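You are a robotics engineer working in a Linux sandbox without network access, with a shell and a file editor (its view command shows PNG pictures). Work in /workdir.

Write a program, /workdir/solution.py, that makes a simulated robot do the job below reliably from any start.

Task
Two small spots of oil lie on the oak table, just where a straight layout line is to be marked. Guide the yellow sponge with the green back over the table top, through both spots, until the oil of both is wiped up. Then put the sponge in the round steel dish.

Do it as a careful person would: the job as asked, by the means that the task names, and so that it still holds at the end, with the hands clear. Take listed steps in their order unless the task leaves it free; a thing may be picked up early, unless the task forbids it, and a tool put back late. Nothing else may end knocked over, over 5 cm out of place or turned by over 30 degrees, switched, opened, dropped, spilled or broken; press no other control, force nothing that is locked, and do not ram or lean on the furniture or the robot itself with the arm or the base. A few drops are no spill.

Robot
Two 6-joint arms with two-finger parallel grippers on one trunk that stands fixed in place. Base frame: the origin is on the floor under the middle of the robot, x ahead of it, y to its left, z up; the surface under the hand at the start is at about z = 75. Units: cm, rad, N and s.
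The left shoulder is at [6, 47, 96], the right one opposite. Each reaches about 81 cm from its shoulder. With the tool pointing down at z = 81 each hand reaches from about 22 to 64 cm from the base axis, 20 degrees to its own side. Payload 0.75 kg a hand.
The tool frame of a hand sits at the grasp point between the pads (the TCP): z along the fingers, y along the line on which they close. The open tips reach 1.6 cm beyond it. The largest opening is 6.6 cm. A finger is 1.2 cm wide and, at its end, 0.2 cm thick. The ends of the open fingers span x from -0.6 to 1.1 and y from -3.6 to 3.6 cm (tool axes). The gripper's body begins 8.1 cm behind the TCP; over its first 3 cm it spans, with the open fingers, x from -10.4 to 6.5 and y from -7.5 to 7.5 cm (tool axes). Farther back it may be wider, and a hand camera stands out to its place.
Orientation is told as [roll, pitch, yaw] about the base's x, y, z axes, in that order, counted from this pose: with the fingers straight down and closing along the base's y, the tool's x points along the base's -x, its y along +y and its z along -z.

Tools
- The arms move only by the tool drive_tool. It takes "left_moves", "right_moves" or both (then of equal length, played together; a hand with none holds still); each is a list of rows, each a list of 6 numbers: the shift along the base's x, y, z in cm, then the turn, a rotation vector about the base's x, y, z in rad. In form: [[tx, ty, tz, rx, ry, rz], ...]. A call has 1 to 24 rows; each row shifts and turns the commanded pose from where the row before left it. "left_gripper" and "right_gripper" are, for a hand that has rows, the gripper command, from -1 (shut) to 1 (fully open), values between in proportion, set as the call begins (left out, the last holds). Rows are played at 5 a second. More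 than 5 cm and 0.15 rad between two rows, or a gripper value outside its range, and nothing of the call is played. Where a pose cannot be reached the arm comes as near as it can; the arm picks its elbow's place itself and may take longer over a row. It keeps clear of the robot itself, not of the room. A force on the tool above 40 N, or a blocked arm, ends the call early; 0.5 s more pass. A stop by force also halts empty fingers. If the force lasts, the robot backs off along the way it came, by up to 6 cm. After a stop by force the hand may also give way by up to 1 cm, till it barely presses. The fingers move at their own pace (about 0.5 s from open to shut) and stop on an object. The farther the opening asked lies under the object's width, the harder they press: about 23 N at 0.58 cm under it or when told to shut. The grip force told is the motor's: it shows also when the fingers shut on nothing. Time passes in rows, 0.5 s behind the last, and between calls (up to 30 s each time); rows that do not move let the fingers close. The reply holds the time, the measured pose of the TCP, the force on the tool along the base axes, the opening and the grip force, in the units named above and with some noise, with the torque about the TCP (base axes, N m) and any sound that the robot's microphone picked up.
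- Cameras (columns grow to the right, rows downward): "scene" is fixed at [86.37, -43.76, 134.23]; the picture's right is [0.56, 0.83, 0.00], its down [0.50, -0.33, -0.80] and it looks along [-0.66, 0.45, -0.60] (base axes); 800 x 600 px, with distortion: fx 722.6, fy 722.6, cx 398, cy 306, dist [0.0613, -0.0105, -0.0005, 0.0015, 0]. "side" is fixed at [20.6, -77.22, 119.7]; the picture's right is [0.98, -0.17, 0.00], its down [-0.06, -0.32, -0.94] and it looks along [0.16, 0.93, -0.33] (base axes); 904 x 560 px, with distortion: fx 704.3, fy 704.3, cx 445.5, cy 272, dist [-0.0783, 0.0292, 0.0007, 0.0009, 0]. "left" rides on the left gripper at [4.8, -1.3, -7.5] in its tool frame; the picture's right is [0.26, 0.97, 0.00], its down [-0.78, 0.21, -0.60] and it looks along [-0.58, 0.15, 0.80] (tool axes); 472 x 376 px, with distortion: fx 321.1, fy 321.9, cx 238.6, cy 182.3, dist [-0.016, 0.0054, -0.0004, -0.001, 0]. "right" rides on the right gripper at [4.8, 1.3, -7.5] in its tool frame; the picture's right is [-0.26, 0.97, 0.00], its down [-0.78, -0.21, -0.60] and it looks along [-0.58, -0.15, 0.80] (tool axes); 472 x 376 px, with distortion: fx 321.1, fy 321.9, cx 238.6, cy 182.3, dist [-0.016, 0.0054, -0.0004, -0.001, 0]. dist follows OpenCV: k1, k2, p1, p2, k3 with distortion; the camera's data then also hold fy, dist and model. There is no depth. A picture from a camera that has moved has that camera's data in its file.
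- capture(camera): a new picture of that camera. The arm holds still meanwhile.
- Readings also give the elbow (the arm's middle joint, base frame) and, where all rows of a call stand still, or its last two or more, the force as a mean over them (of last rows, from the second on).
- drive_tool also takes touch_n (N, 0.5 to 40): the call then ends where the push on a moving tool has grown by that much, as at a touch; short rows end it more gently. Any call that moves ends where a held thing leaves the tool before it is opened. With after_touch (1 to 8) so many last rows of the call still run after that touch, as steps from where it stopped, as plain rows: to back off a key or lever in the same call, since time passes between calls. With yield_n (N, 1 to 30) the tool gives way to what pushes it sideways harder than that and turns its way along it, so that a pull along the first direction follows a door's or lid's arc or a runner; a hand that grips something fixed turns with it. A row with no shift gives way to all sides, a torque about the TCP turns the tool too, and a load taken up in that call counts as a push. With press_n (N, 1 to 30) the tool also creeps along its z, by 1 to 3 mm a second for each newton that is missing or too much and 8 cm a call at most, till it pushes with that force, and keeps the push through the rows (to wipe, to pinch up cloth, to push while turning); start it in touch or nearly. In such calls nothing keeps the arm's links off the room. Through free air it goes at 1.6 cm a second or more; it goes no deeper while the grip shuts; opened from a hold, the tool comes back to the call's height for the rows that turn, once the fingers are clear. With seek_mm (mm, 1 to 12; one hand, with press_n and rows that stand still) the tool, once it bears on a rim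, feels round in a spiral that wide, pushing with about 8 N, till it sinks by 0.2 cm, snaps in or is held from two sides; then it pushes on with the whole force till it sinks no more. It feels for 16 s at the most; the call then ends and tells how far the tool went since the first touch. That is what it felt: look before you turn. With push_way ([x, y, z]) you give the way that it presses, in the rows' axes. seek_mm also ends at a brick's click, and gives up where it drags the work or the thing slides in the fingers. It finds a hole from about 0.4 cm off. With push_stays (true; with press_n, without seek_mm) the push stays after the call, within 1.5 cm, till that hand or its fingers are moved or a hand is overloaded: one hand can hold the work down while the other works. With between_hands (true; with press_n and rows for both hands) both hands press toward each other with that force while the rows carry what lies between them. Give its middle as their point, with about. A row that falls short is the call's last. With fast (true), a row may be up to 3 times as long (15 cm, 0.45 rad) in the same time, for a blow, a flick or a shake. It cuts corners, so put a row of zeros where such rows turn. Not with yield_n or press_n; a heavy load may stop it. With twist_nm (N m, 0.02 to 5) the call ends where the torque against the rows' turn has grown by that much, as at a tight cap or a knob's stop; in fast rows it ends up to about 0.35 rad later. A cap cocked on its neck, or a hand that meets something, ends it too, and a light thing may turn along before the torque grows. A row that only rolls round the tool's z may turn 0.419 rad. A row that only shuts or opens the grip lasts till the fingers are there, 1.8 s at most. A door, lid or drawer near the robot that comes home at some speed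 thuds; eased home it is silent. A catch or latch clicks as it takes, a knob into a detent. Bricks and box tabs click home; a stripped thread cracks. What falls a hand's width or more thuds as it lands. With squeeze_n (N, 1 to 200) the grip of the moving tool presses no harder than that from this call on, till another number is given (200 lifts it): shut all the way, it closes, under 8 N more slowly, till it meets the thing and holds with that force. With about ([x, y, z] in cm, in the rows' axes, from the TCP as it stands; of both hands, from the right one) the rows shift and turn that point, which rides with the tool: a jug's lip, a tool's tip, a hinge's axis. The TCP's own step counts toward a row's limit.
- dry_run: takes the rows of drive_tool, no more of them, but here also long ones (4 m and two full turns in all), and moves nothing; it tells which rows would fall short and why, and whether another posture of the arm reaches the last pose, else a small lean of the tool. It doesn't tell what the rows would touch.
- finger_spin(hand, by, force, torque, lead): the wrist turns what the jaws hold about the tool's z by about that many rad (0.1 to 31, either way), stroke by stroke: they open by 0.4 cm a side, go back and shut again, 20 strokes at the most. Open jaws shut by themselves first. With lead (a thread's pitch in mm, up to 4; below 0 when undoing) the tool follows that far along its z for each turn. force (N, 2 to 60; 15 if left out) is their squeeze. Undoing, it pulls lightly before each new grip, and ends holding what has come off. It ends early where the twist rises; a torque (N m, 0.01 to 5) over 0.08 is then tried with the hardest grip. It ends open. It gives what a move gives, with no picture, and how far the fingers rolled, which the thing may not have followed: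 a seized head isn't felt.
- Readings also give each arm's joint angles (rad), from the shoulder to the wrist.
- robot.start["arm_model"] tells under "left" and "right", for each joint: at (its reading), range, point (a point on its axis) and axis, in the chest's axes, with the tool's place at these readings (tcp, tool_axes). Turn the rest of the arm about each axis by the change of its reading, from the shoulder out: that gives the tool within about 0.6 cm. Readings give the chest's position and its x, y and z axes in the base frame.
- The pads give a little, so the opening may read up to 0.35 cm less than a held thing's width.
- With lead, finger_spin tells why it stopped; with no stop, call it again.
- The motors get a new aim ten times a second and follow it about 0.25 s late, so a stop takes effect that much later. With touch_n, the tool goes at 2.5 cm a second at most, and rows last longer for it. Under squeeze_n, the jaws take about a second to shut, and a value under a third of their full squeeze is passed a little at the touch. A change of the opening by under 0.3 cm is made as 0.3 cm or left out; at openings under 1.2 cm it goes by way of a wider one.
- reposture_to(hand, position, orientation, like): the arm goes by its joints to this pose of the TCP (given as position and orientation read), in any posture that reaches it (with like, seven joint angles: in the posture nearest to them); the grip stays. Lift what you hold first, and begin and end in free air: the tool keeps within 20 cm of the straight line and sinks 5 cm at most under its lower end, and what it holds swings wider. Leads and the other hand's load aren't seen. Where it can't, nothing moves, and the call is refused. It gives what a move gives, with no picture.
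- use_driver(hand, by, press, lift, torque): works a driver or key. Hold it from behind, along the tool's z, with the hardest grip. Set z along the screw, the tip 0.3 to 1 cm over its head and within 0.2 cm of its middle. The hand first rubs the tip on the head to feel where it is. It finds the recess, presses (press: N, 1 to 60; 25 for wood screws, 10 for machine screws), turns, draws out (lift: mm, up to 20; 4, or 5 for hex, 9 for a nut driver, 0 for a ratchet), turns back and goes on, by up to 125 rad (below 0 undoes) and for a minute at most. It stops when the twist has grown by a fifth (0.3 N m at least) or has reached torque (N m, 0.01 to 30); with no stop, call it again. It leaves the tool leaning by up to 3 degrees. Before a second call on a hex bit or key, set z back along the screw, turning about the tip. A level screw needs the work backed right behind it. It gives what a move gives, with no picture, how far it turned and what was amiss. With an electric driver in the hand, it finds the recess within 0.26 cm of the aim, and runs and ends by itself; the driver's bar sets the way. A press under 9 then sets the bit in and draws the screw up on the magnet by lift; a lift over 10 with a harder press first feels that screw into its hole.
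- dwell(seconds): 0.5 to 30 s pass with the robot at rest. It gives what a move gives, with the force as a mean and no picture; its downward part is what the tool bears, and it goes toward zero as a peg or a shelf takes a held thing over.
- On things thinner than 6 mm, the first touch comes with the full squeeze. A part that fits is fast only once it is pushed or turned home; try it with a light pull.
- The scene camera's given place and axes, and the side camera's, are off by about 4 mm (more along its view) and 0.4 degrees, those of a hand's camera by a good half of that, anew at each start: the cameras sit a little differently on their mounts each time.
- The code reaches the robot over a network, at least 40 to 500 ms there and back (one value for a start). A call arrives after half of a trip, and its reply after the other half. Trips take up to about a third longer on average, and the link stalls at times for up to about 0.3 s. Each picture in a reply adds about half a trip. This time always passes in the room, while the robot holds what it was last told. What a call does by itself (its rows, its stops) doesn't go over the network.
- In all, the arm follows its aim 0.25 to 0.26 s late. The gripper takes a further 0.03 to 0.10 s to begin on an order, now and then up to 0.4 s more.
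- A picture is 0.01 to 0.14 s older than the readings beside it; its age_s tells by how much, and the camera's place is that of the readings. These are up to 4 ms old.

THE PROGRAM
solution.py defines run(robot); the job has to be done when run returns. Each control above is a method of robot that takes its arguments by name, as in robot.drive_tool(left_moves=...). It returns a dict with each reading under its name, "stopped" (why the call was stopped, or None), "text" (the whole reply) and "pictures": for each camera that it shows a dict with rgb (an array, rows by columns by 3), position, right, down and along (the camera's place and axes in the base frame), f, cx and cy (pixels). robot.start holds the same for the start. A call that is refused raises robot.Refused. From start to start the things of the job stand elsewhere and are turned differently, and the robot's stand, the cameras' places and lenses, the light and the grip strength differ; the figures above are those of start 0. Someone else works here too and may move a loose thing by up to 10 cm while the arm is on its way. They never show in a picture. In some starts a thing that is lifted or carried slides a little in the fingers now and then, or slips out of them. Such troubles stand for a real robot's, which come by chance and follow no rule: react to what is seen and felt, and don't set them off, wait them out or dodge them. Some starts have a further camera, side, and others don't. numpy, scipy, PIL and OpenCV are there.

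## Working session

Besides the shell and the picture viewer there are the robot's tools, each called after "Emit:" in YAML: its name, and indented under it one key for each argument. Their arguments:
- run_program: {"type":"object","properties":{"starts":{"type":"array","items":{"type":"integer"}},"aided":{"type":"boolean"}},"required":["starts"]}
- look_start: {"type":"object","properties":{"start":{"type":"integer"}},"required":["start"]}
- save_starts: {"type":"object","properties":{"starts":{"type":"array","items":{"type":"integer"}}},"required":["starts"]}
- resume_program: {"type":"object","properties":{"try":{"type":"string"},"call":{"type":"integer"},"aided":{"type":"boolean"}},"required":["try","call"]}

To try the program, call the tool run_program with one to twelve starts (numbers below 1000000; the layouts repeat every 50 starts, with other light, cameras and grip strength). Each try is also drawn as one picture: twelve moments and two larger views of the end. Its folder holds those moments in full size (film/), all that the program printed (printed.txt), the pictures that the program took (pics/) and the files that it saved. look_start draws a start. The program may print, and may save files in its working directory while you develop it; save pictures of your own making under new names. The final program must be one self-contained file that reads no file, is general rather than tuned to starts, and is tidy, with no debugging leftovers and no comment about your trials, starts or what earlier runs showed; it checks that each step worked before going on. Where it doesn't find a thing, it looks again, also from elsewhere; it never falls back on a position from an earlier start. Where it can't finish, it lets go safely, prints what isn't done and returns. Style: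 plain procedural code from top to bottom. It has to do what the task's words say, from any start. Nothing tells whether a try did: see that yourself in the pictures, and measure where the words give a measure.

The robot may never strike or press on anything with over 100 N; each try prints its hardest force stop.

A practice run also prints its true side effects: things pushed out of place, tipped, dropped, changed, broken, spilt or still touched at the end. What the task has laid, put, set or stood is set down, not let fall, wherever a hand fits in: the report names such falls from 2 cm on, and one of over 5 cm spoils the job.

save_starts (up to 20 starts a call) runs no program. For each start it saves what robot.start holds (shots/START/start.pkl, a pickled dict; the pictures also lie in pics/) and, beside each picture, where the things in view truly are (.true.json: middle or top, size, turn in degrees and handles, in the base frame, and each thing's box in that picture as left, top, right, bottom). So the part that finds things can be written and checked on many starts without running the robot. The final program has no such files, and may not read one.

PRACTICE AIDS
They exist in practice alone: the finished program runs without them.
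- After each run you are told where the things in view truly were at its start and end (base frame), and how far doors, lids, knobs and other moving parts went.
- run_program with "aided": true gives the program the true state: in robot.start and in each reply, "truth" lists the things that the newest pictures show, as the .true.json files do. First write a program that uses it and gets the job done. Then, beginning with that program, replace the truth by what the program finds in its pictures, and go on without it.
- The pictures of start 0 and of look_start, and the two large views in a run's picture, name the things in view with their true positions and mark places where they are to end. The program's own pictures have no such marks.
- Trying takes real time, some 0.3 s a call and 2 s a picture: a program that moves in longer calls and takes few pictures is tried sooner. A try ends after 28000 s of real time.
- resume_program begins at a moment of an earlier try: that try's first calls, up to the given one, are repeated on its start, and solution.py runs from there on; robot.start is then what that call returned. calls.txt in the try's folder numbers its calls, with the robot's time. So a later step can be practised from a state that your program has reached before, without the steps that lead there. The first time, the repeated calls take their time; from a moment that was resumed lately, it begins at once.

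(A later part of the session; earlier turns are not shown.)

View /workdir/view/m.png

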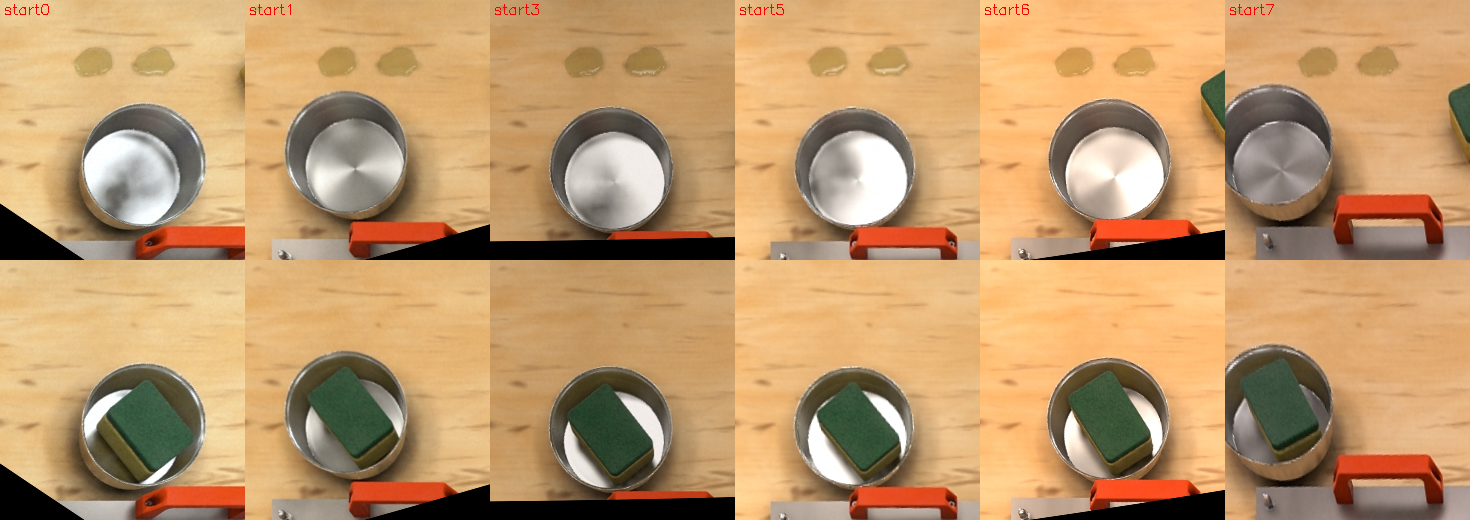

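Emit:
run_program:
  starts: [8,9,10,12,13,14,15,16,17,18,19,20]

```text
start 8: the program ran to its end; ended at 168 s after 110 calls; force stops 0; side effects: none; picture: runs/018_start8/film.png
truly, at the start (base frame, cm): sponge middle [32.9, 17.3, 76.6]; parts dish top [45.2, -6.2, 76.4], turned -177.0 degrees; steel parts dish middle [45.2, -6.2, 77.1], turned -177.0 degrees; hex key middle [44.5, 29.0, 75.2], turned -86.0 degrees; green practice cube middle [44.3, 39.7, 76.8], turned -88.0 degrees; blue practice cube middle [44.3, 43.5, 76.8], turned -90.0 degrees; black practice cube middle [48.1, 43.5, 76.8], turned -89.0 degrees; cube tray middle [46.2, 43.5, 75.8], turned -90.0 degrees
truly, at the end (base frame, cm): sponge middle [45.7, -5.7, 78.0]; parts dish top [45.2, -6.2, 76.4], turned -177.0 degrees; blue practice cube middle [44.3, 43.5, 76.8], turned -90.0 degrees; green practice cube middle [44.3, 39.7, 76.8], turned -88.0 degrees; red practice cube middle [44.3, 47.3, 76.8], turned -92.0 degrees; black practice cube middle [48.1, 43.5, 76.8], turned -89.0 degrees; cube tray middle [46.2, 43.5, 75.8], turned -90.0 degrees; yellow practice cube middle [48.1, 47.3, 76.8], turned -91.0 degrees; thumb screw middle [47.5, 54.8, 76.4], turned -90.0 degrees; hex key middle [44.5, 29.0, 75.2], turned -86.0 degrees; thumb screw middle [47.5, 58.4, 76.4], turned -90.0 degrees; turntable disc middle [39.5, -71.0, 82.2], turned to 0.0 degrees (shut 0.0, open 360.0); yellow box stop release knob middle [63.5, 44.7, 87.4], turned to -0.0 degrees (shut 0.0, open 40.0); thumb screw middle [47.5, 62.0, 76.4], turned -90.0 degrees; yellow box stop button middle [63.5, 44.7, 86.2], slid to -0.0 (shut 0.0, open 0.5); yellow stop box middle [63.5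, 45.4, 82.3], turned -90.0 degrees
truly, parts that move: yellow box stop release knob turns from 0 (shut) to 40 (open) degrees: -0 at the start, -0 to -0 on the way, -0 at the end; yellow box stop button slides from 0 (shut) to 5 (open) mm: -0 at the start, -0 to -0 on the way, -0 at the end; turntable disc turns from 0 (shut) to 360 (open) degrees: 0 at the start, 0 to 0 on the way, 0 at the end
Done.
sponge [33.  16.8 78.2] left y-0.9 t0.00 s40 STOP(23s stopped in row 2 (left hand): the held t w3.6) grasp [ 0.  -0.4] o0.93 slide6.4 LETGO True | sponge [32.3  6.  78.2] right y2.2 t0.40 s56 STOP(68s stopped in row 2 (right hand): the held  w3.9) STOP(69s stopped in row 3 (right hand): the held  w3.8) grasp [-0.1  0.6] o0.88 STOP(80s stopped in row 5 (right hand): the held  w3.7) STOP(91s stopped in row 14 (right hand): the held w3.7) STOP(105s stopped in row 4 (right hand): the held  w3.5) o0.84 oil0 o0.85 o0.84 oil0 film0.011 o0.85 slide4.9 LETGO True | sponge [45.6 -6.  79.6]

start 9: the program ran to its end; ended at 170 s after 104 calls; force stops 0; side effects: none; picture: runs/018_start9/film.png
truly, at the start (base frame, cm): sponge middle [35.8, 7.3, 76.6]; parts dish top [52.0, -10.0, 76.4], turned -90.0 degrees; hex key middle [49.5, 24.0, 75.2], turned -86.0 degrees; steel parts dish middle [52.0, -10.0, 77.1], turned -90.0 degrees; green practice cube middle [49.3, 34.7, 76.8], turned -88.0 degrees; blue practice cube middle [49.3, 38.5, 76.8], turned -90.0 degrees; cube tray middle [51.2, 38.5, 75.8], turned -90.0 degrees; black practice cube middle [53.1, 38.5, 76.8], turned -89.0 degrees; red practice cube middle [49.3, 42.3, 76.8], turned -92.0 degrees; yellow practice cube middle [53.1, 42.3, 76.8], turned -91.0 degrees
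truly, at the end (base frame, cm): sponge middle [52.2, -9.3, 78.0]; parts dish top [52.0, -10.0, 76.4], turned -90.0 degrees; turntable power switch middle [30.2, -65.0, 82.3], turned to 0.0 degrees (shut 0.0, open 60.0); red practice cube middle [49.3, 42.3, 76.8], turned -92.0 degrees; blue practice cube middle [49.3, 38.5, 76.8], turned -90.0 degrees; green practice cube middle [49.3, 34.7, 76.8], turned -88.0 degrees; yellow practice cube middle [53.1, 42.3, 76.8], turned -91.0 degrees; cube tray middle [51.2, 38.5, 75.8], turned -90.0 degrees; black practice cube middle [53.1, 38.5, 76.8], turned -89.0 degrees; thumb screw middle [52.5, 49.8, 76.4], turned -90.0 degrees; thumb screw middle [52.5, 53.4, 76.4], turned -90.0 degrees; thumb screw middle [52.5, 57.0, 76.4], turned -90.0 degrees; hex key middle [49.5, 24.0, 75.2], turned -86.0 degrees; turntable disc middle [44.5, -76.0, 82.2], turned to 0.0 degrees (shut 0.0, open 360.0); yellow box stop release knob middle [68.5, 39.7, 87.4], turned to -0.0 degrees (shut 0.0, open 40.0); yellow stop box middle [68.5, 40.4, 82.3], turned -90.0 degrees
truly, parts that move: yellow box stop release knob turns from 0 (shut) to 40 (open) degrees: -0 at the start, -0 to -0 on the way, -0 at the end; yellow box stop button slides from 0 (shut) to 5 (open) mm: -0 at the start, -0 to -0 on the way, -0 at the end; turntable power switch turns from 0 (shut) to 60 (open) degrees: 0 at the start, 0 to 0 on the way, 0 at the end; turntable disc turns from 0 (shut) to 360 (open) degrees: 0 at the start, 0 to 0 on the way, 0 at the end
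Done.
sponge [36.6  7.6 78.2] left y-0.5 t0.00 s50 STOP(25s stopped in row 2 (left hand): the held t w3.9) STOP(26s stopped in row 1 (left hand): the held t w3.9) STOP(27s stopped in row 1 (left hand): the held t w3.6) grasp [-0.8 -0.5] o0.95 slide6.0 LETGO True | sponge [32.1  5.5 78.2] right y2.2 t0.40 s55 STOP(79s stopped in row 2 (right hand): the held  w3.6) grasp [-0.6 -0.8] o0.89 o0.86 oil0 o0.86 o0.86 oil0 film0.009 o0.87 slide4.7 LETGO True | sponge [52.8 -8.9 79.6]

start 10: the program ran to its end; ended at 157 s after 100 calls; force stops 0; side effects: none; picture: runs/018_start10/film.png
truly, at the start (base frame, cm): sponge middle [40.9, 19.3, 76.6]; parts dish top [52.0, -5.0, 76.4], turned -90.0 degrees; hex key middle [49.5, 29.0, 75.2], turned -86.0 degrees; steel parts dish middle [52.0, -5.0, 77.1], turned -90.0 degrees; green practice cube middle [49.3, 39.7, 76.8], turned -88.0 degrees
truly, at the end (base frame, cm): sponge middle [52.2, -4.3, 78.0]; parts dish top [51.9, -5.0, 76.4], turned -89.0 degrees; turntable power switch middle [30.2, -60.0, 82.3], turned to 0.0 degrees (shut 0.0, open 60.0); turntable mode switch middle [30.2, -65.5, 82.3], turned to 0.0 degrees (shut 0.0, open 60.0); blue practice cube middle [49.3, 43.5, 76.8], turned -90.0 degrees; green practice cube middle [49.3, 39.7, 76.8], turned -88.0 degrees; red practice cube middle [49.3, 47.3, 76.8], turned -92.0 degrees; cube tray middle [51.2, 43.5, 75.8], turned -90.0 degrees; black practice cube middle [53.1, 43.5, 76.8], turned -89.0 degrees; yellow practice cube middle [53.1, 47.3, 76.8], turned -91.0 degrees; hex key middle [49.5, 29.0, 75.2], turned -86.0 degrees; thumb screw middle [52.5, 54.8, 76.4], turned -90.0 degrees; turntable disc middle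 [44.5, -71.0, 82.2], turned to 0.0 degrees (shut 0.0, open 360.0); thumb screw middle [52.5, 58.4, 76.4], turned -90.0 degrees; thumb screw middle [52.5, 62.0, 76.4], turned -90.0 degrees; yellow box stop release knob middle [68.5, 44.7, 87.4], turned to -0.0 degrees (shut 0.0, open 40.0)
truly, parts that move: yellow box stop release knob turns from 0 (shut) to 40 (open) degrees: -0 at the start, -0 to -0 on the way, -0 at the end; turntable power switch turns from 0 (shut) to 60 (open) degrees: 0 at the start, 0 to 0 on the way, 0 at the end; turntable mode switch turns from 0 (shut) to 60 (open) degrees: 0 at the start, 0 to 0 on the way, 0 at the end; turntable disc turns from 0 (shut) to 360 (open) degrees: 0 at the start, 0 to 0 on the way, 0 at the end
Done.
sponge [41.  19.2 78.2] left y-1.2 t0.00 s45 STOP(24s stopped in row 2 (left hand): the held t w3.9) grasp [0.7 0.1] o0.93 slide6.4 LETGO True | sponge [32.2  6.5 78.2] right y2.2 t0.40 s56 grasp [ 0. -0.] o0.92 o0.93 oil0 o0.93 o0.93 oil0 film0.015 o0.93 slide5.1 LETGO True | sponge [52.2 -4.1 79.6]

start 12: the program ran to its end; ended at 162 s after 103 calls; force stops 0; side effects: none; picture: runs/018_start12/film.png
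truly, at the start (base frame, cm): sponge middle [45.5, 4.6, 76.6]; parts dish top [57.0, -10.0, 76.4], turned -90.0 degrees; hex key middle [54.5, 24.0, 75.2], turned -86.0 degrees; steel parts dish middle [57.0, -10.0, 77.1], turned -90.0 degrees; green practice cube middle [54.3, 34.7, 76.8], turned -88.0 degrees; blue practice cube middle [54.3, 38.5, 76.8], turned -90.0 degrees; cube tray middle [56.2, 38.5, 75.8], turned -90.0 degrees; black practice cube middle [58.1, 38.5, 76.8], turned -89.0 degrees; red practice cube middle [54.3, 42.3, 76.8], turned -92.0 degrees
truly, at the end (base frame, cm): sponge middle [57.2, -9.6, 78.0]; parts dish top [56.9, -10.2, 76.4], turned -92.0 degrees; turntable power switch middle [35.2, -65.0, 82.3], turned to 0.0 degrees (shut 0.0, open 60.0); turntable mode switch middle [35.2, -70.5, 82.3], turned to 0.0 degrees (shut 0.0, open 60.0); red practice cube middle [54.3, 42.3, 76.8], turned -92.0 degrees; blue practice cube middle [54.3, 38.5, 76.8], turned -90.0 degrees; green practice cube middle [54.3, 34.7, 76.8], turned -88.0 degrees; cube tray middle [56.2, 38.5, 75.8], turned -90.0 degrees; yellow practice cube middle [58.1, 42.3, 76.8], turned -91.0 degrees; turntable speed switch middle [35.2, -76.0, 82.3], turned to 0.0 degrees (shut 0.0, open 60.0); black practice cube middle [58.1, 38.5, 76.8], turned -89.0 degrees; thumb screw middle [57.5, 49.8, 76.4], turned -90.0 degrees; thumb screw middle [57.5, 53.4, 76.4], turned -90.0 degrees; thumb screw middle [57.5, 57.0, 76.4], turned -90.0 degrees; hex key middle [54.5, 24.0, 75.2], turned -86.0 degrees; turntable disc middle [49.5, -76.0, 82.2], turned to 0.0 degrees (shut 0.0, open 360.0)
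truly, parts that move: turntable power switch turns from 0 (shut) to 60 (open) degrees: 0 at the start, 0 to 0 on the way, 0 at the end; turntable mode switch turns from 0 (shut) to 60 (open) degrees: 0 at the start, 0 to 0 on the way, 0 at the end; turntable speed switch turns from 0 (shut) to 60 (open) degrees: 0 at the start, 0 to 0 on the way, 0 at the end; turntable disc turns from 0 (shut) to 360 (open) degrees: 0 at the start, 0 to 0 on the way, 0 at the end; turntable reset button slides from 0 (shut) to 3 (open) mm: -0 at the start, -0 to -0 on the way, -0 at the end; yellow box stop release knob turns from 0 (shut) to 40 (open) degrees: -0 at the start, -0 to -0 on the way, -0 at the end; yellow box stop button slides from 0 (shut) to 5 (open) mm: -0 at the start, -0 to -0 on the way, -0 at the end
Done.
sponge [45.6  4.6 78.2] left y-0.2 t0.35 s53 grasp [-0.1 -0.3] o0.92 slide6.8 slide2.0 LETGO True | sponge [31.8  3.6 78.2] right y2.1 t0.40 s53 grasp [-0.8  0.9] o0.90 o0.88 oil0 o0.88 o0.88 oil0 film0.016 o0.89 slide4.8 LETGO True | sponge [57.4 -9.6 79.6]

start 13: the program ran to its end; ended at 189 s after 105 calls; force stops 0; side effects: none; picture: runs/018_start13/film.png
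truly, at the start (base frame, cm): sponge middle [44.8, 12.2, 76.6]; parts dish top [50.7, -7.5, 76.4], turned -98.0 degrees; steel parts dish middle [50.7, -7.5, 77.1], turned -98.0 degrees; hex key middle [49.5, 29.0, 75.2], turned -86.0 degrees; green practice cube middle [49.3, 39.7, 76.8], turned -88.0 degrees; blue practice cube middle [49.3, 43.5, 76.8], turned -90.0 degrees; cube tray middle [51.2, 43.5, 75.8], turned -90.0 degrees; black practice cube middle [53.1, 43.5, 76.8], turned -89.0 degrees; red practice cube middle [49.3, 47.3, 76.8], turned -92.0 degrees
truly, at the end (base frame, cm): sponge middle [51.1, -7.1, 78.0]; parts dish top [50.7, -7.5, 76.4], turned -98.0 degrees; turntable power switch middle [30.2, -60.0, 82.3], turned to 0.0 degrees (shut 0.0, open 60.0); turntable mode switch middle [30.2, -65.5, 82.3], turned to 0.0 degrees (shut 0.0, open 60.0); blue practice cube middle [49.3, 43.5, 76.8], turned -90.0 degrees; red practice cube middle [49.3, 47.3, 76.8], turned -92.0 degrees; green practice cube middle [49.3, 39.7, 76.8], turned -88.0 degrees; cube tray middle [51.2, 43.5, 75.8], turned -90.0 degrees; black practice cube middle [53.1, 43.5, 76.8], turned -89.0 degrees; yellow practice cube middle [53.1, 47.3, 76.8], turned -91.0 degrees; thumb screw middle [52.5, 54.8, 76.4], turned -90.0 degrees; hex key middle [49.5, 29.0, 75.2], turned -86.0 degrees; turntable disc middle [44.5, -71.0, 82.2], turned to 0.0 degrees (shut 0.0, open 360.0); thumb screw middle [52.5, 58.4, 76.4], turned -90.0 degrees; thumb screw middle [52.5, 62.0, 76.4], turned -90.0 degrees; yellow box stop release knob middle [68.5, 44.7, 87.4], turned to -0.0 degrees (shut 0.0, open 40.0)
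truly, parts that move: yellow box stop release knob turns from 0 (shut) to 40 (open) degrees: -0 at the start, -0 to -0 on the way, -0 at the end; yellow box stop button slides from 0 (shut) to 5 (open) mm: -0 at the start, -0 to -0 on the way, -0 at the end; turntable power switch turns from 0 (shut) to 60 (open) degrees: 0 at the start, 0 to 0 on the way, 0 at the end; turntable mode switch turns from 0 (shut) to 60 (open) degrees: 0 at the start, 0 to 0 on the way, 0 at the end; turntable disc turns from 0 (shut) to 360 (open) degrees: 0 at the start, 0 to 0 on the way, 0 at the end
Done.
sponge [44.8 12.  78.2] left y-0.3 t0.00 s52 grasp [ 0.  -0.2] o0.94 slide6.3 LETGO True | sponge [32.   6.2 78.2] right y2.1 t0.40 s55 grasp [-0.1  0.6] o0.87 o0.87 oil0 o0.87 o0.87 oil0 film0.011 o0.88 slide5.0 LETGO True | sponge [51.  -7.2 79.6]

start 14: the program ran to its end; ended at 227 s after 150 calls; force stops 0; side effects: sponge is still touched; picture: runs/018_start14/film.png
truly, at the start (base frame, cm): sponge middle [32.7, 12.4, 76.6]; parts dish top [51.2, -3.1, 76.4], turned 85.0 degrees; steel parts dish middle [51.2, -3.1, 77.1], turned 85.0 degrees; hex key middle [49.5, 29.0, 75.2], turned -86.0 degrees
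truly, at the end (base frame, cm): sponge middle [29.2, -44.1, 101.3]; parts dish top [51.1, -3.2, 76.4], turned 84.0 degrees; turntable power switch middle [30.2, -60.0, 82.3], turned to 0.0 degrees (shut 0.0, open 60.0); blue practice cube middle [49.3, 43.5, 76.8], turned -90.0 degrees; red practice cube middle [49.3, 47.3, 76.8], turned -92.0 degrees; green practice cube middle [49.3, 39.7, 76.8], turned -88.0 degrees; cube tray middle [51.2, 43.5, 75.8], turned -90.0 degrees; black practice cube middle [53.1, 43.5, 76.8], turned -89.0 degrees; yellow practice cube middle [53.1, 47.3, 76.8], turned -91.0 degrees; thumb screw middle [52.5, 54.8, 76.4], turned -90.0 degrees; turntable disc middle [44.5, -71.0, 82.2], turned to 0.0 degrees (shut 0.0, open 360.0); hex key middle [49.5, 29.0, 75.2], turned -86.0 degrees; thumb screw middle [52.5, 58.4, 76.4], turned -90.0 degrees; thumb screw middle [52.5, 62.0, 76.4], turned -90.0 degrees; yellow box stop release knob middle [68.5, 44.7, 87.4], turned to -0.0 degrees (shut 0.0, open 40.0); yellow box stop button middle [68.5, 44.7, 86.2], slid to -0.0 (shut 0.0, open 0.5)
truly, parts that move: yellow box stop release knob turns from 0 (shut) to 40 (open) degrees: -0 at the start, -0 to -0 on the way, -0 at the end; yellow box stop button slides from 0 (shut) to 5 (open) mm: -0 at the start, -0 to -0 on the way, -0 at the end; turntable power switch turns from 0 (shut) to 60 (open) degrees: 0 at the start, 0 to 0 on the way, 0 at the end; turntable disc turns from 0 (shut) to 360 (open) degrees: 0 at the start, 0 to 0 on the way, 0 at the end
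Not done: the sponge is not in the dish.
sponge [32.  12.7 78.2] left y-2.2 t0.00 s43 grasp [0.7 0.4] o0.93 slide6.4 LETGO True | sponge [31.4  6.6 78.2] right y2.1 t0.40 s55 grasp [ 0.7 -0.9] o0.89 o0.87 oil0 o0.87 o0.87 oil0 film0.015 o0.87 slide5.0 SHAKE SHAKE SHAKE SHAKE SHAKE SHAKE LETGO False | sponge [47.5 -2.9 79.6] right y0.4 t0.40 s54 grasp FAILED LETGO False | sponge None sponge None sponge None sponge None sponge None sponge None sponge None

start 15: the program ran to its end; ended at 250 s after 177 calls; force stops 0; side effects: sponge is still touched; picture: runs/018_start15/film.png
truly, at the start (base frame, cm): sponge middle [44.5, 8.8, 76.6]; parts dish top [52.0, -15.0, 76.4], turned -90.0 degrees; hex key middle [49.5, 19.0, 75.2], turned -86.0 degrees; green practice cube middle [49.3, 29.7, 76.8], turned -88.0 degrees; steel parts dish middle [52.0, -15.0, 77.1], turned -90.0 degrees; blue practice cube middle [49.3, 33.5, 76.8], turned -90.0 degrees; cube tray middle [51.2, 33.5, 75.8], turned -90.0 degrees; black practice cube middle [53.1, 33.5, 76.8], turned -89.0 degrees; red practice cube middle [49.3, 37.3, 76.8], turned -92.0 degrees; yellow practice cube middle [53.1, 37.3, 76.8], turned -91.0 degrees
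truly, at the end (base frame, cm): sponge middle [29.1, -44.2, 100.1]; parts dish top [52.0, -15.0, 76.4], turned -90.0 degrees; red practice cube middle [49.3, 37.3, 76.8], turned -92.0 degrees; blue practice cube middle [49.3, 33.5, 76.8], turned -90.0 degrees; thumb screw middle [52.5, 44.8, 76.4], turned -90.0 degrees; green practice cube middle [49.3, 29.7, 76.8], turned -88.0 degrees; yellow practice cube middle [53.1, 37.3, 76.8], turned -91.0 degrees; thumb screw middle [52.5, 48.4, 76.4], turned -90.0 degrees; cube tray middle [51.2, 33.5, 75.8], turned -90.0 degrees; thumb screw middle [52.5, 52.0, 76.4], turned -90.0 degrees; black practice cube middle [53.1, 33.5, 76.8], turned -89.0 degrees; hex key middle [49.5, 19.0, 75.2], turned -86.0 degrees; yellow box stop release knob middle [68.5, 34.7, 87.4], turned to -0.0 degrees (shut 0.0, open 40.0); yellow box stop button middle [68.5, 34.7, 86.2], slid to -0.0 (shut 0.0, open 0.5); turntable disc middle [44.5, -81.0, 82.2], turned to 0.0 degrees (shut 0.0, open 360.0); yellow stop box middle [68.5, 35.4, 82.3], turned -90.0 degrees
truly, parts that move: yellow box stop release knob turns from 0 (shut) to 40 (open) degrees: -0 at the start, -0 to -0 on the way, -0 at the end; yellow box stop button slides from 0 (shut) to 5 (open) mm: -0 at the start, -0 to -0 on the way, -0 at the end; turntable disc turns from 0 (shut) to 360 (open) degrees: 0 at the start, 0 to 0 on the way, 0 at the end
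Not done: the sponge is not in the dish and the oil is not all wiped up.
sponge [44.7  8.7 78.2] left y-0.3 t0.00 s54 STOP(25s stopped in row 2 (left hand): the held t w3.7) grasp [-0.2  0.5] o0.97 slide6.2 LETGO True | sponge [31.7  2.6 78.2] right y2.1 t0.40 s52 grasp FAILED slide6.8 slide2.1 LETGO True | sponge [33.7  3.  78.2] right y2.0 t0.40 s53 grasp FAILED slide6.6 slide2.1 LETGO True | sponge [36.5  0.2 78.2] right y1.5 t0.40 s49 grasp FAILED slide6.8 slide6.3 SHAKE SHAKE SHAKE SHAKE SHAKE SHAKE LETGO False | sponge None sponge None sponge None sponge None sponge None sponge None sponge None

start 16: the program ran to its end; ended at 159 s after 101 calls; force stops 0; side effects: none; picture: runs/018_start16/film.png
truly, at the start (base frame, cm): sponge middle [46.9, 0.5, 76.6]; parts dish top [55.3, -14.3, 76.4], turned 177.0 degrees; hex key middle [54.5, 19.0, 75.2], turned -86.0 degrees; steel parts dish middle [55.3, -14.3, 77.1], turned 177.0 degrees; green practice cube middle [54.3, 29.7, 76.8], turned -88.0 degrees; blue practice cube middle [54.3, 33.5, 76.8], turned -90.0 degrees; cube tray middle [56.2, 33.5, 75.8], turned -90.0 degrees; black practice cube middle [58.1, 33.5, 76.8], turned -89.0 degrees; red practice cube middle [54.3, 37.3, 76.8], turned -92.0 degrees
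truly, at the end (base frame, cm): sponge middle [55.6, -13.8, 78.0]; parts dish top [55.3, -14.3, 76.4], turned 177.0 degrees; red practice cube middle [54.3, 37.3, 76.8], turned -92.0 degrees; blue practice cube middle [54.3, 33.5, 76.8], turned -90.0 degrees; green practice cube middle [54.3, 29.7, 76.8], turned -88.0 degrees; thumb screw middle [57.5, 44.8, 76.4], turned -90.0 degrees; yellow practice cube middle [58.1, 37.3, 76.8], turned -91.0 degrees; thumb screw middle [57.5, 48.4, 76.4], turned -90.0 degrees; cube tray middle [56.2, 33.5, 75.8], turned -90.0 degrees; thumb screw middle [57.5, 52.0, 76.4], turned -90.0 degrees; black practice cube middle [58.1, 33.5, 76.8], turned -89.0 degrees; hex key middle [54.5, 19.0, 75.2], turned -86.0 degrees
truly, parts that move: yellow box stop release knob turns from 0 (shut) to 40 (open) degrees: -0 at the start, -0 to -0 on the way, -0 at the end; yellow box stop button slides from 0 (shut) to 5 (open) mm: -0 at the start, -0 to -0 on the way, -0 at the end
Done.
sponge [46.6  0.2 78.2] left y-0.2 t0.35 s57 STOP(24s stopped in row 3 (left hand): the held t w3.6) grasp [ 0.  -0.7] o0.94 slide6.6 LETGO True | sponge [32.  -2.3 78.2] right y2.1 t0.40 s48 STOP(71s stopped in row 3 (right hand): the held  w3.6) grasp [-0.   0.5] o0.93 o0.90 oil0 o0.90 o0.90 oil0 film0.010 o0.91 slide4.8 LETGO True | sponge [ 55.3 -14.   79.6]

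start 17: the program ran to its end; ended at 145 s after 76 calls; force stops 0; side effects: none; picture: runs/018_start17/film.png
truly, at the start (base frame, cm): sponge middle [42.1, 6.5, 76.6]; parts dish top [51.0, -17.5, 76.4], turned 171.0 degrees; hex key middle [49.5, 24.0, 75.2], turned -86.0 degrees; steel parts dish middle [51.0, -17.5, 77.1], turned 171.0 degrees; green practice cube middle [49.3, 34.7, 76.8], turned -88.0 degrees; blue practice cube middle [49.3, 38.5, 76.8], turned -90.0 degrees; cube tray middle [51.2, 38.5, 75.8], turned -90.0 degrees; black practice cube middle [53.1, 38.5, 76.8], turned -89.0 degrees; red practice cube middle [49.3, 42.3, 76.8], turned -92.0 degrees; memory stick middle [84.1, -41.5, 76.0], turned -155.0 degrees; yellow practice cube middle [53.1, 42.3, 76.8], turned -91.0 degrees; laptop lid middle [82.2, -62.3, 87.5], turned to 113.1 degrees (shut 0.0, open 113.0)
truly, at the end (base frame, cm): sponge middle [51.5, -16.8, 78.0]; parts dish top [51.0, -17.5, 76.4], turned 171.0 degrees; turntable power switch middle [30.2, -65.0, 82.3], turned to 0.0 degrees (shut 0.0, open 60.0); red practice cube middle [49.3, 42.3, 76.8], turned -92.0 degrees; blue practice cube middle [49.3, 38.5, 76.8], turned -90.0 degrees; green practice cube middle [49.3, 34.7, 76.8], turned -88.0 degrees; yellow practice cube middle [53.1, 42.3, 76.8], turned -91.0 degrees; cube tray middle [51.2, 38.5, 75.8], turned -90.0 degrees; black practice cube middle [53.1, 38.5, 76.8], turned -89.0 degrees; thumb screw middle [52.5, 49.8, 76.4], turned -90.0 degrees; thumb screw middle [52.5, 53.4, 76.4], turned -90.0 degrees; thumb screw middle [52.5, 57.0, 76.4], turned -90.0 degrees; hex key middle [49.5, 24.0, 75.2], turned -86.0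 degrees; turntable disc middle [44.5, -76.0, 82.2], turned to 0.0 degrees (shut 0.0, open 360.0); steel parts dish middle [51.0, -17.5, 77.1], turned 171.0 degrees; yellow stop box middle [68.5, 40.4, 82.3], turned -90.0 degrees
truly, parts that move: laptop lid turns from 0 (shut) to 113 (open) degrees: 113.1 at the start, 113.1 to 113.1 on the way, 113.1 at the end; yellow box stop release knob turns from 0 (shut) to 40 (open) degrees: -0 at the start, -0 to -0 on the way, -0 at the end; yellow box stop button slides from 0 (shut) to 5 (open) mm: -0 at the start, -0 to -0 on the way, -0 at the end; turntable power switch turns from 0 (shut) to 60 (open) degrees: 0 at the start, 0 to 0 on the way, 0 at the end; turntable disc turns from 0 (shut) to 360 (open) degrees: 0 at the start, 0 to 0 on the way, 0 at the end
Done.
sponge [41.5  6.9 78.2] right y0.9 t0.40 s57 grasp [ 1.1 -0.8] o0.91 o0.91 oil0 o0.91 o0.91 oil0 film0.025 o0.91 o0.91 oil0 film0.009 o0.93 slide4.7 LETGO True | sponge [ 51.  -16.5  79.6]

start 18: the program ran to its end; ended at 154 s after 99 calls; force stops 0; side effects: none; picture: runs/018_start18/film.png
truly, at the start (base frame, cm): sponge middle [51.4, 10.0, 76.6]; parts dish top [57.0, -10.0, 76.4], turned -90.0 degrees; steel parts dish middle [57.0, -10.0, 77.1], turned -90.0 degrees; hex key middle [54.5, 24.0, 75.2], turned -86.0 degrees; green practice cube middle [54.3, 34.7, 76.8], turned -88.0 degrees; turntable power switch middle [35.2, -65.0, 82.3], turned to 0.0 degrees (shut 0.0, open 60.0); blue practice cube middle [54.3, 38.5, 76.8], turned -90.0 degrees
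truly, at the end (base frame, cm): sponge middle [57.6, -9.7, 78.0]; parts dish top [56.9, -10.1, 76.4], turned -89.0 degrees; turntable power switch middle [35.2, -65.0, 82.3], turned to 0.0 degrees (shut 0.0, open 60.0); turntable mode switch middle [35.2, -70.5, 82.3], turned to 0.0 degrees (shut 0.0, open 60.0); red practice cube middle [54.3, 42.3, 76.8], turned -92.0 degrees; blue practice cube middle [54.3, 38.5, 76.8], turned -90.0 degrees; green practice cube middle [54.3, 34.7, 76.8], turned -88.0 degrees; cube tray middle [56.2, 38.5, 75.8], turned -90.0 degrees; yellow practice cube middle [58.1, 42.3, 76.8], turned -91.0 degrees; turntable speed switch middle [35.2, -76.0, 82.3], turned to 0.0 degrees (shut 0.0, open 60.0); black practice cube middle [58.1, 38.5, 76.8], turned -89.0 degrees; thumb screw middle [57.5, 49.8, 76.4], turned -90.0 degrees; hex key middle [54.5, 24.0, 75.2], turned -86.0 degrees; turntable disc middle [49.5, -76.0, 82.2], turned to 0.0 degrees (shut 0.0, open 360.0); turntable reset button middle [35.2, -81.5, 81.7], slid to -0.0 (shut 0.0, open 0.3)
truly, parts that move: turntable power switch turns from 0 (shut) to 60 (open) degrees: 0 at the start, 0 to 0 on the way, 0 at the end; turntable mode switch turns from 0 (shut) to 60 (open) degrees: 0 at the start, 0 to 0 on the way, 0 at the end; turntable speed switch turns from 0 (shut) to 60 (open) degrees: 0 at the start, 0 to 0 on the way, 0 at the end; turntable disc turns from 0 (shut) to 360 (open) degrees: 0 at the start, 0 to 0 on the way, 0 at the end; turntable reset button slides from 0 (shut) to 3 (open) mm: -0 at the start, -0 to -0 on the way, -0 at the end; yellow box stop release knob turns from 0 (shut) to 40 (open) degrees: -0 at the start, -0 to -0 on the way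, -0 at the end
Done.
sponge [50.8  9.7 78.2] left y0.4 t0.35 s56 grasp [0.7 1.3] o0.91 slide6.8 LETGO True | sponge [31.2  2.3 78.2] right y2.1 t0.40 s52 grasp [0.7 0.9] o0.87 o0.88 oil0 o0.88 o0.88 oil0 film0.009 o0.89 slide5.0 LETGO True | sponge [ 57.3 -10.1  79.6]

start 19: the program ran to its end; ended at 169 s after 101 calls; force stops 0; side effects: none; picture: runs/018_start19/film.png
truly, at the start (base frame, cm): sponge middle [41.4, 6.9, 76.6]; parts dish top [55.8, -14.8, 76.4], turned 88.0 degrees; steel parts dish middle [55.8, -14.8, 77.1], turned 88.0 degrees; hex key middle [54.5, 24.0, 75.2], turned -86.0 degrees; turntable power switch middle [35.2, -65.0, 82.3], turned to 0.0 degrees (shut 0.0, open 60.0); green practice cube middle [54.3, 34.7, 76.8], turned -88.0 degrees; blue practice cube middle [54.3, 38.5, 76.8], turned -90.0 degrees
truly, at the end (base frame, cm): sponge middle [56.4, -14.4, 78.0]; parts dish top [55.8, -14.8, 76.4], turned 89.0 degrees; turntable power switch middle [35.2, -65.0, 82.3], turned to 0.0 degrees (shut 0.0, open 60.0); turntable mode switch middle [35.2, -70.5, 82.3], turned to 0.0 degrees (shut 0.0, open 60.0); red practice cube middle [54.3, 42.3, 76.8], turned -92.0 degrees; blue practice cube middle [54.3, 38.5, 76.8], turned -90.0 degrees; green practice cube middle [54.3, 34.7, 76.8], turned -88.0 degrees; cube tray middle [56.2, 38.5, 75.8], turned -90.0 degrees; yellow practice cube middle [58.1, 42.3, 76.8], turned -91.0 degrees; black practice cube middle [58.1, 38.5, 76.8], turned -89.0 degrees; turntable speed switch middle [35.2, -76.0, 82.3], turned to 0.0 degrees (shut 0.0, open 60.0); thumb screw middle [57.5, 49.8, 76.4], turned -90.0 degrees; thumb screw middle [57.5, 53.4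, 76.4], turned -90.0 degrees; hex key middle [54.5, 24.0, 75.2], turned -86.0 degrees; turntable disc middle [49.5, -76.0, 82.2], turned to 0.0 degrees (shut 0.0, open 360.0); turntable reset button middle [35.2, -81.5, 81.7], slid to -0.0 (shut 0.0, open 0.3)
truly, parts that move: turntable power switch turns from 0 (shut) to 60 (open) degrees: 0 at the start, 0 to 0 on the way, 0 at the end; turntable mode switch turns from 0 (shut) to 60 (open) degrees: 0 at the start, 0 to 0 on the way, 0 at the end; turntable speed switch turns from 0 (shut) to 60 (open) degrees: 0 at the start, 0 to 0 on the way, 0 at the end; turntable disc turns from 0 (shut) to 360 (open) degrees: 0 at the start, 0 to 0 on the way, 0 at the end; turntable reset button slides from 0 (shut) to 3 (open) mm: -0 at the start, -0 to -0 on the way, -0 at the end
Done.
sponge [42.2  6.7 78.2] left y-0.2 t0.00 s54 STOP(25s stopped in row 2 (left hand): the held t w3.6) grasp [-0.8 -0.2] o0.93 slide6.5 LETGO True | sponge [33.   1.9 78.2] right y2.1 t0.40 s52 STOP(77s stopped in row 2 (right hand): the held  w3.5) grasp [-0.8  0.6] o0.93 o0.92 oil0 o0.92 o0.92 oil0 film0.013 o0.92 slide5.0 LETGO True | sponge [ 57.1 -14.6  79.6]

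start 20: the program ran to its end; ended at 239 s after 166 calls; force stops 0; side effects: none; picture: runs/018_start20/film.png
truly, at the start (base frame, cm): sponge middle [46.4, 16.9, 76.6]; parts dish top [52.0, -5.0, 76.4], turned -90.0 degrees; steel parts dish middle [52.0, -5.0, 77.1], turned -90.0 degrees; hex key middle [49.5, 29.0, 75.2], turned -86.0 degrees; green practice cube middle [49.3, 39.7, 76.8], turned -88.0 degrees; blue practice cube middle [49.3, 43.5, 76.8], turned -90.0 degrees
truly, at the end (base frame, cm): sponge middle [51.0, -8.2, 78.0]; parts dish top [51.7, -7.5, 76.4], turned -111.0 degrees; turntable power switch middle [30.2, -60.0, 82.3], turned to 0.0 degrees (shut 0.0, open 60.0); blue practice cube middle [49.3, 43.5, 76.8], turned -90.0 degrees; red practice cube middle [49.3, 47.3, 76.8], turned -92.0 degrees; green practice cube middle [49.3, 39.7, 76.8], turned -88.0 degrees; cube tray middle [51.2, 43.5, 75.8], turned -90.0 degrees; black practice cube middle [53.1, 43.5, 76.8], turned -89.0 degrees; yellow practice cube middle [53.1, 47.3, 76.8], turned -91.0 degrees; thumb screw middle [52.5, 54.8, 76.4], turned -90.0 degrees; hex key middle [49.5, 29.0, 75.2], turned -86.0 degrees; turntable disc middle [44.5, -71.0, 82.2], turned to 0.0 degrees (shut 0.0, open 360.0); thumb screw middle [52.5, 58.4, 76.4], turned -90.0 degrees; thumb screw middle [52.5, 62.0, 76.4], turned -90.0 degrees; yellow box stop release knob middle [68.5, 44.7, 87.4], turned to -0.0 degrees (shut 0.0, open 40.0); yellow box stop button middle [68.5, 44.7, 86.2], slid to -0.0 (shut 0.0, open 0.5)
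truly, parts that move: yellow box stop release knob turns from 0 (shut) to 40 (open) degrees: -0 at the start, -0 to -0 on the way, -0 at the end; yellow box stop button slides from 0 (shut) to 5 (open) mm: -0 at the start, -0 to -0 on the way, -0 at the end; turntable power switch turns from 0 (shut) to 60 (open) degrees: 0 at the start, 0 to 0 on the way, 0 at the end; turntable disc turns from 0 (shut) to 360 (open) degrees: 0 at the start, 0 to 0 on the way, 0 at the end
Done.
sponge [46.1 17.  78.2] left y-0.8 t0.00 s50 grasp [ 0.4 -0.1] o0.95 slide6.2 LETGO True | sponge [31.7  6.2 78.2] right y2.2 t0.40 s56 grasp [0.  0.2] o0.92 o0.91 oil0 o0.92 o0.91 oil0 film0.014 o0.92 slide5.1 SHAKE SHAKE SHAKE SHAKE SHAKE SHAKE LETGO False | sponge [49.3 -6.1 79.6] right y0.4 t0.40 s52 grasp FAILED slide4.6 LETGO True | sponge [50.6 -7.4 79.6] right y0.3 t0.40 s53 grasp [0.2 0.1] o0.94 slide4.4 SHAKE LETGO True | sponge [50.7 -8.1 79.6]
```

```bash
cd /workdir && for s in 14 20; do echo == $s; grep -A22 "PUT_IN_DISH" runs/018_start$s/log.txt | cut -c1-130 | head -14; done; echo == 15; grep -n "right y2.1" runs/018_start15/log.txt; awk '/^right y2.1/{f=1} f' runs/018_start15/log.txt | grep -v "^   r t" | head -34 | cut -c1-130
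```

```text
== 14
PUT_IN_DISH True
   r t 141.8 p [51.7 -3.3 78.8] err [-0.  -0.2  0.3] F [-6.1, -5.3, 3.4] w 6.58 0.2
   sight [51.5 -3.3 79.1] [44.7 -1.3  1.1] misfit 0.02 tips [ 0.6 -3.2 -2.3] [ 0.5  3.3 -1.4]
   r t 143.8 p [50.3 -4.6 78.3] err [-0.5 -0.5 -1.8] F [21.3, 19.7, -5.5] w 6.58 0.0
   r t 145.4 p [49.2 -5.5 78.7] err [-0.5 -0.4 -2.2] F [20.1, 18.3, -6.9] w 6.58 0.3
   r t 147.0 p [48.3 -6.5 79.3] err [-0.5 -0.4 -2. ] F [18.8, 17.1, -6.3] w 6.58 0.1
slide5.0
   r t 149.0 p [47.4 -7.2 83.2] err [-0.3 -0.1 -1.9] F [16.0, 14.9, -7.0] w 6.58 0.2
   sight [47.2 -7.5 77.8] [ 31.   32.7 -45. ] misfit 1.78 tips [ 3.1 -3.1  1.4] [3.8 3.4 2.2]
SHAKE
   sight [ 42.6 -12.4  80.3] [ 41.9  27.8 -32.7] misfit 0.28 tips [ 5.6 -3.5 -4.1] [ 6.8  2.9 -3.4]
SHAKE
   sight [49.1 -2.7 80.9] [35.7  8.6 12. ] misfit 0.30 tips [-3.5 -5.6  1.6] [-4.7  0.8  0.8]
SHAKE
== 20
PUT_IN_DISH True
   r t 137.1 p [52.4 -4.  79. ] err [-0.1 -0.2  0.4] F [-4.4, -5.2, 3.6] w 6.61 0.1
   sight [52.  -4.1 79.5] [41.4 -3.6 -3.6] misfit 0.04 tips [ 0.8 -3.3 -2.4] [ 0.6  3.3 -2. ]
   r t 139.0 p [51.1 -5.2 78.3] err [-0.4 -0.6 -1.8] F [20.2, 20.2, -4.4] w 6.61 0.0
   r t 140.6 p [49.9 -6.3 79.1] err [-0.6 -0.7 -2.2] F [20.4, 19.0, -6.9] w 6.61 0.1
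   r t 142.2 p [48.9 -7.2 79.7] err [-0.6 -0.7 -2.1] F [19.5, 17.5, -6.3] w 6.61 0.0
slide5.1
   r t 144.1 p [48.1 -8.  83.8] err [-0.2 -0.4 -1.8] F [17.0, 15.6, -6.7] w 6.61 0.0
   sight [47.4 -8.  79.7] [ 21.   28.6 -51.2] misfit 1.86 tips [ 2.8 -3.7  0.3] [2.1 2.9 1. ]
SHAKE
   sight [50.3 -6.2 80.9] [ 41.6 -17.2  11.6] misfit 0.96 tips [-3.  -3.3 -0. ] [-3.1  3.3  0.3]
SHAKE
   sight [50.1 -5.  80.6] [ 22.6 -10.3  13.4] misfit 0.04 tips [-2.4 -5.1  0.7] [-4.5  1.1  0.3]
SHAKE
== 15
49:right y2.1 t0.40 s52
right y2.1 t0.40 s52
   sight [31.3  3.6 78.6] [117.1   2.1  -0.5] misfit 0.02 tips [-0.8 -2.5  4.6] [-1.2  4.1  3.8]
   sight [31.4  3.3 78.6] [117.    2.2  -0.2] misfit 0.01 tips [ 0.9 -2.7  3.2] [0.9 3.7 1.8]
   sight [31.5  3.1 78.6] [117.    2.4   0.1] misfit 0.02 tips [ 0.6 -2.3  0.4] [ 0.6  4.1 -0.8]
   sight [31.7  3.3 78.5] [115.5   2.5   0.3] misfit 0.03 tips [ 0.3 -3.1  0.3] [ 0.2  3.3 -0.9]
   sight [32.1  3.5 78.6] [115.6   2.2   1.2] misfit 0.03 tips [ 0.2 -3.1  0.5] [ 0.2  3.3 -0.9]
   sight [32.4  3.9 78.7] [113.6   1.3   3. ] misfit 0.02 tips [ 0.3 -3.1  0.6] [ 0.1  3.3 -0.8]
   sight [32.9  4.3 78.8] [112.7   0.4   5.3] misfit 0.02 tips [ 0.3 -3.1  0.7] [ 0.2  3.3 -0.9]
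   sight [33.2  4.5 78.8] [112.4   0.1   6.5] misfit 0.02 tips [ 0.2 -3.1  0.5] [ 0.2  3.3 -0.9]
GRASP False 
grasp FAILED
   sight [33.6  4.9 78.9] [109.7  -0.    7.6] misfit 0.02 tips [ 0.4 -3.1  0.5] [ 0.1  3.3 -0.9]
slide6.8
   sight [34.7  2.7 80. ] [105.2  21.1   8.1] misfit 0.06 tips [-3.9 -3.3 -0.2] [-4.9  3.2 -0.5]
slide2.1
   sight [34.   4.1 78.8] [108.5   2.4  -0.4] misfit 0.04 tips [-8.6 -3.6  3.7] [-9.1  3.   3.4]
LETGO True |
   rim [ 52.2 -14.8] 111
find_dish [ 52.2 -14.8]
sponge [33.7  3.  78.2]
right y2.0 t0.40 s53
   sight [33.3  3.9 78.6] [108.7   2.4  -0.1] misfit 0.01 tips [-0.8 -2.6  4.6] [-1.2  3.9  3.7]
   sight [33.3  3.8 78.6] [108.4   2.3  -0.2] misfit 0.01 tips [ 0.9 -2.7  3.4] [0.9 3.7 2. ]
   sight [33.4  3.6 78.5] [108.4   2.3   0.1] misfit 0.02 tips [ 0.8 -2.4  0.6] [ 0.8  4.  -0.7]
   sight [34.2  3.7 78.9] [103.4   0.8   8.4] misfit 0.03 tips [ 0.5 -2.5  0.2] [-0.   3.7 -1.9]
   sight [34.6  4.  78.9] [102.    1.    8.5] misfit 0.02 tips [ 0.1 -3.1  0.4] [-0.1  3.4 -0.9]
   sight [35.1  4.4 78.9] [98.7  1.6  9. ] misfit 0.03 tips [ 0.2 -3.1  0.4] [-0.1  3.4 -0.9]
   sight [35.5  4.8 79. ] [95.4  1.8 10.4] misfit 0.02 tips [ 0.2 -3.1  0.5] [-0.2  3.4 -0.9]
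   sight [36.1  5.1 79. ] [91.   2.6 10.2] misfit 0.02 tips [ 0.4 -3.1  0.4] [-0.1  3.4 -0.9]
GRASP False 
grasp FAILED
   sight [36.5  5.4 79. ] [87.7  3.3 10.9] misfit 0.02 tips [ 0.3 -3.1  0.4] [-0.1  3.4 -0.9]
slide6.6
   sight [36.6  3.3 78.7] [82.2  2.6  0.1] misfit 0.04 tips [-3.9 -3.3 -0.4] [-4.9  3.2 -0.4]
```

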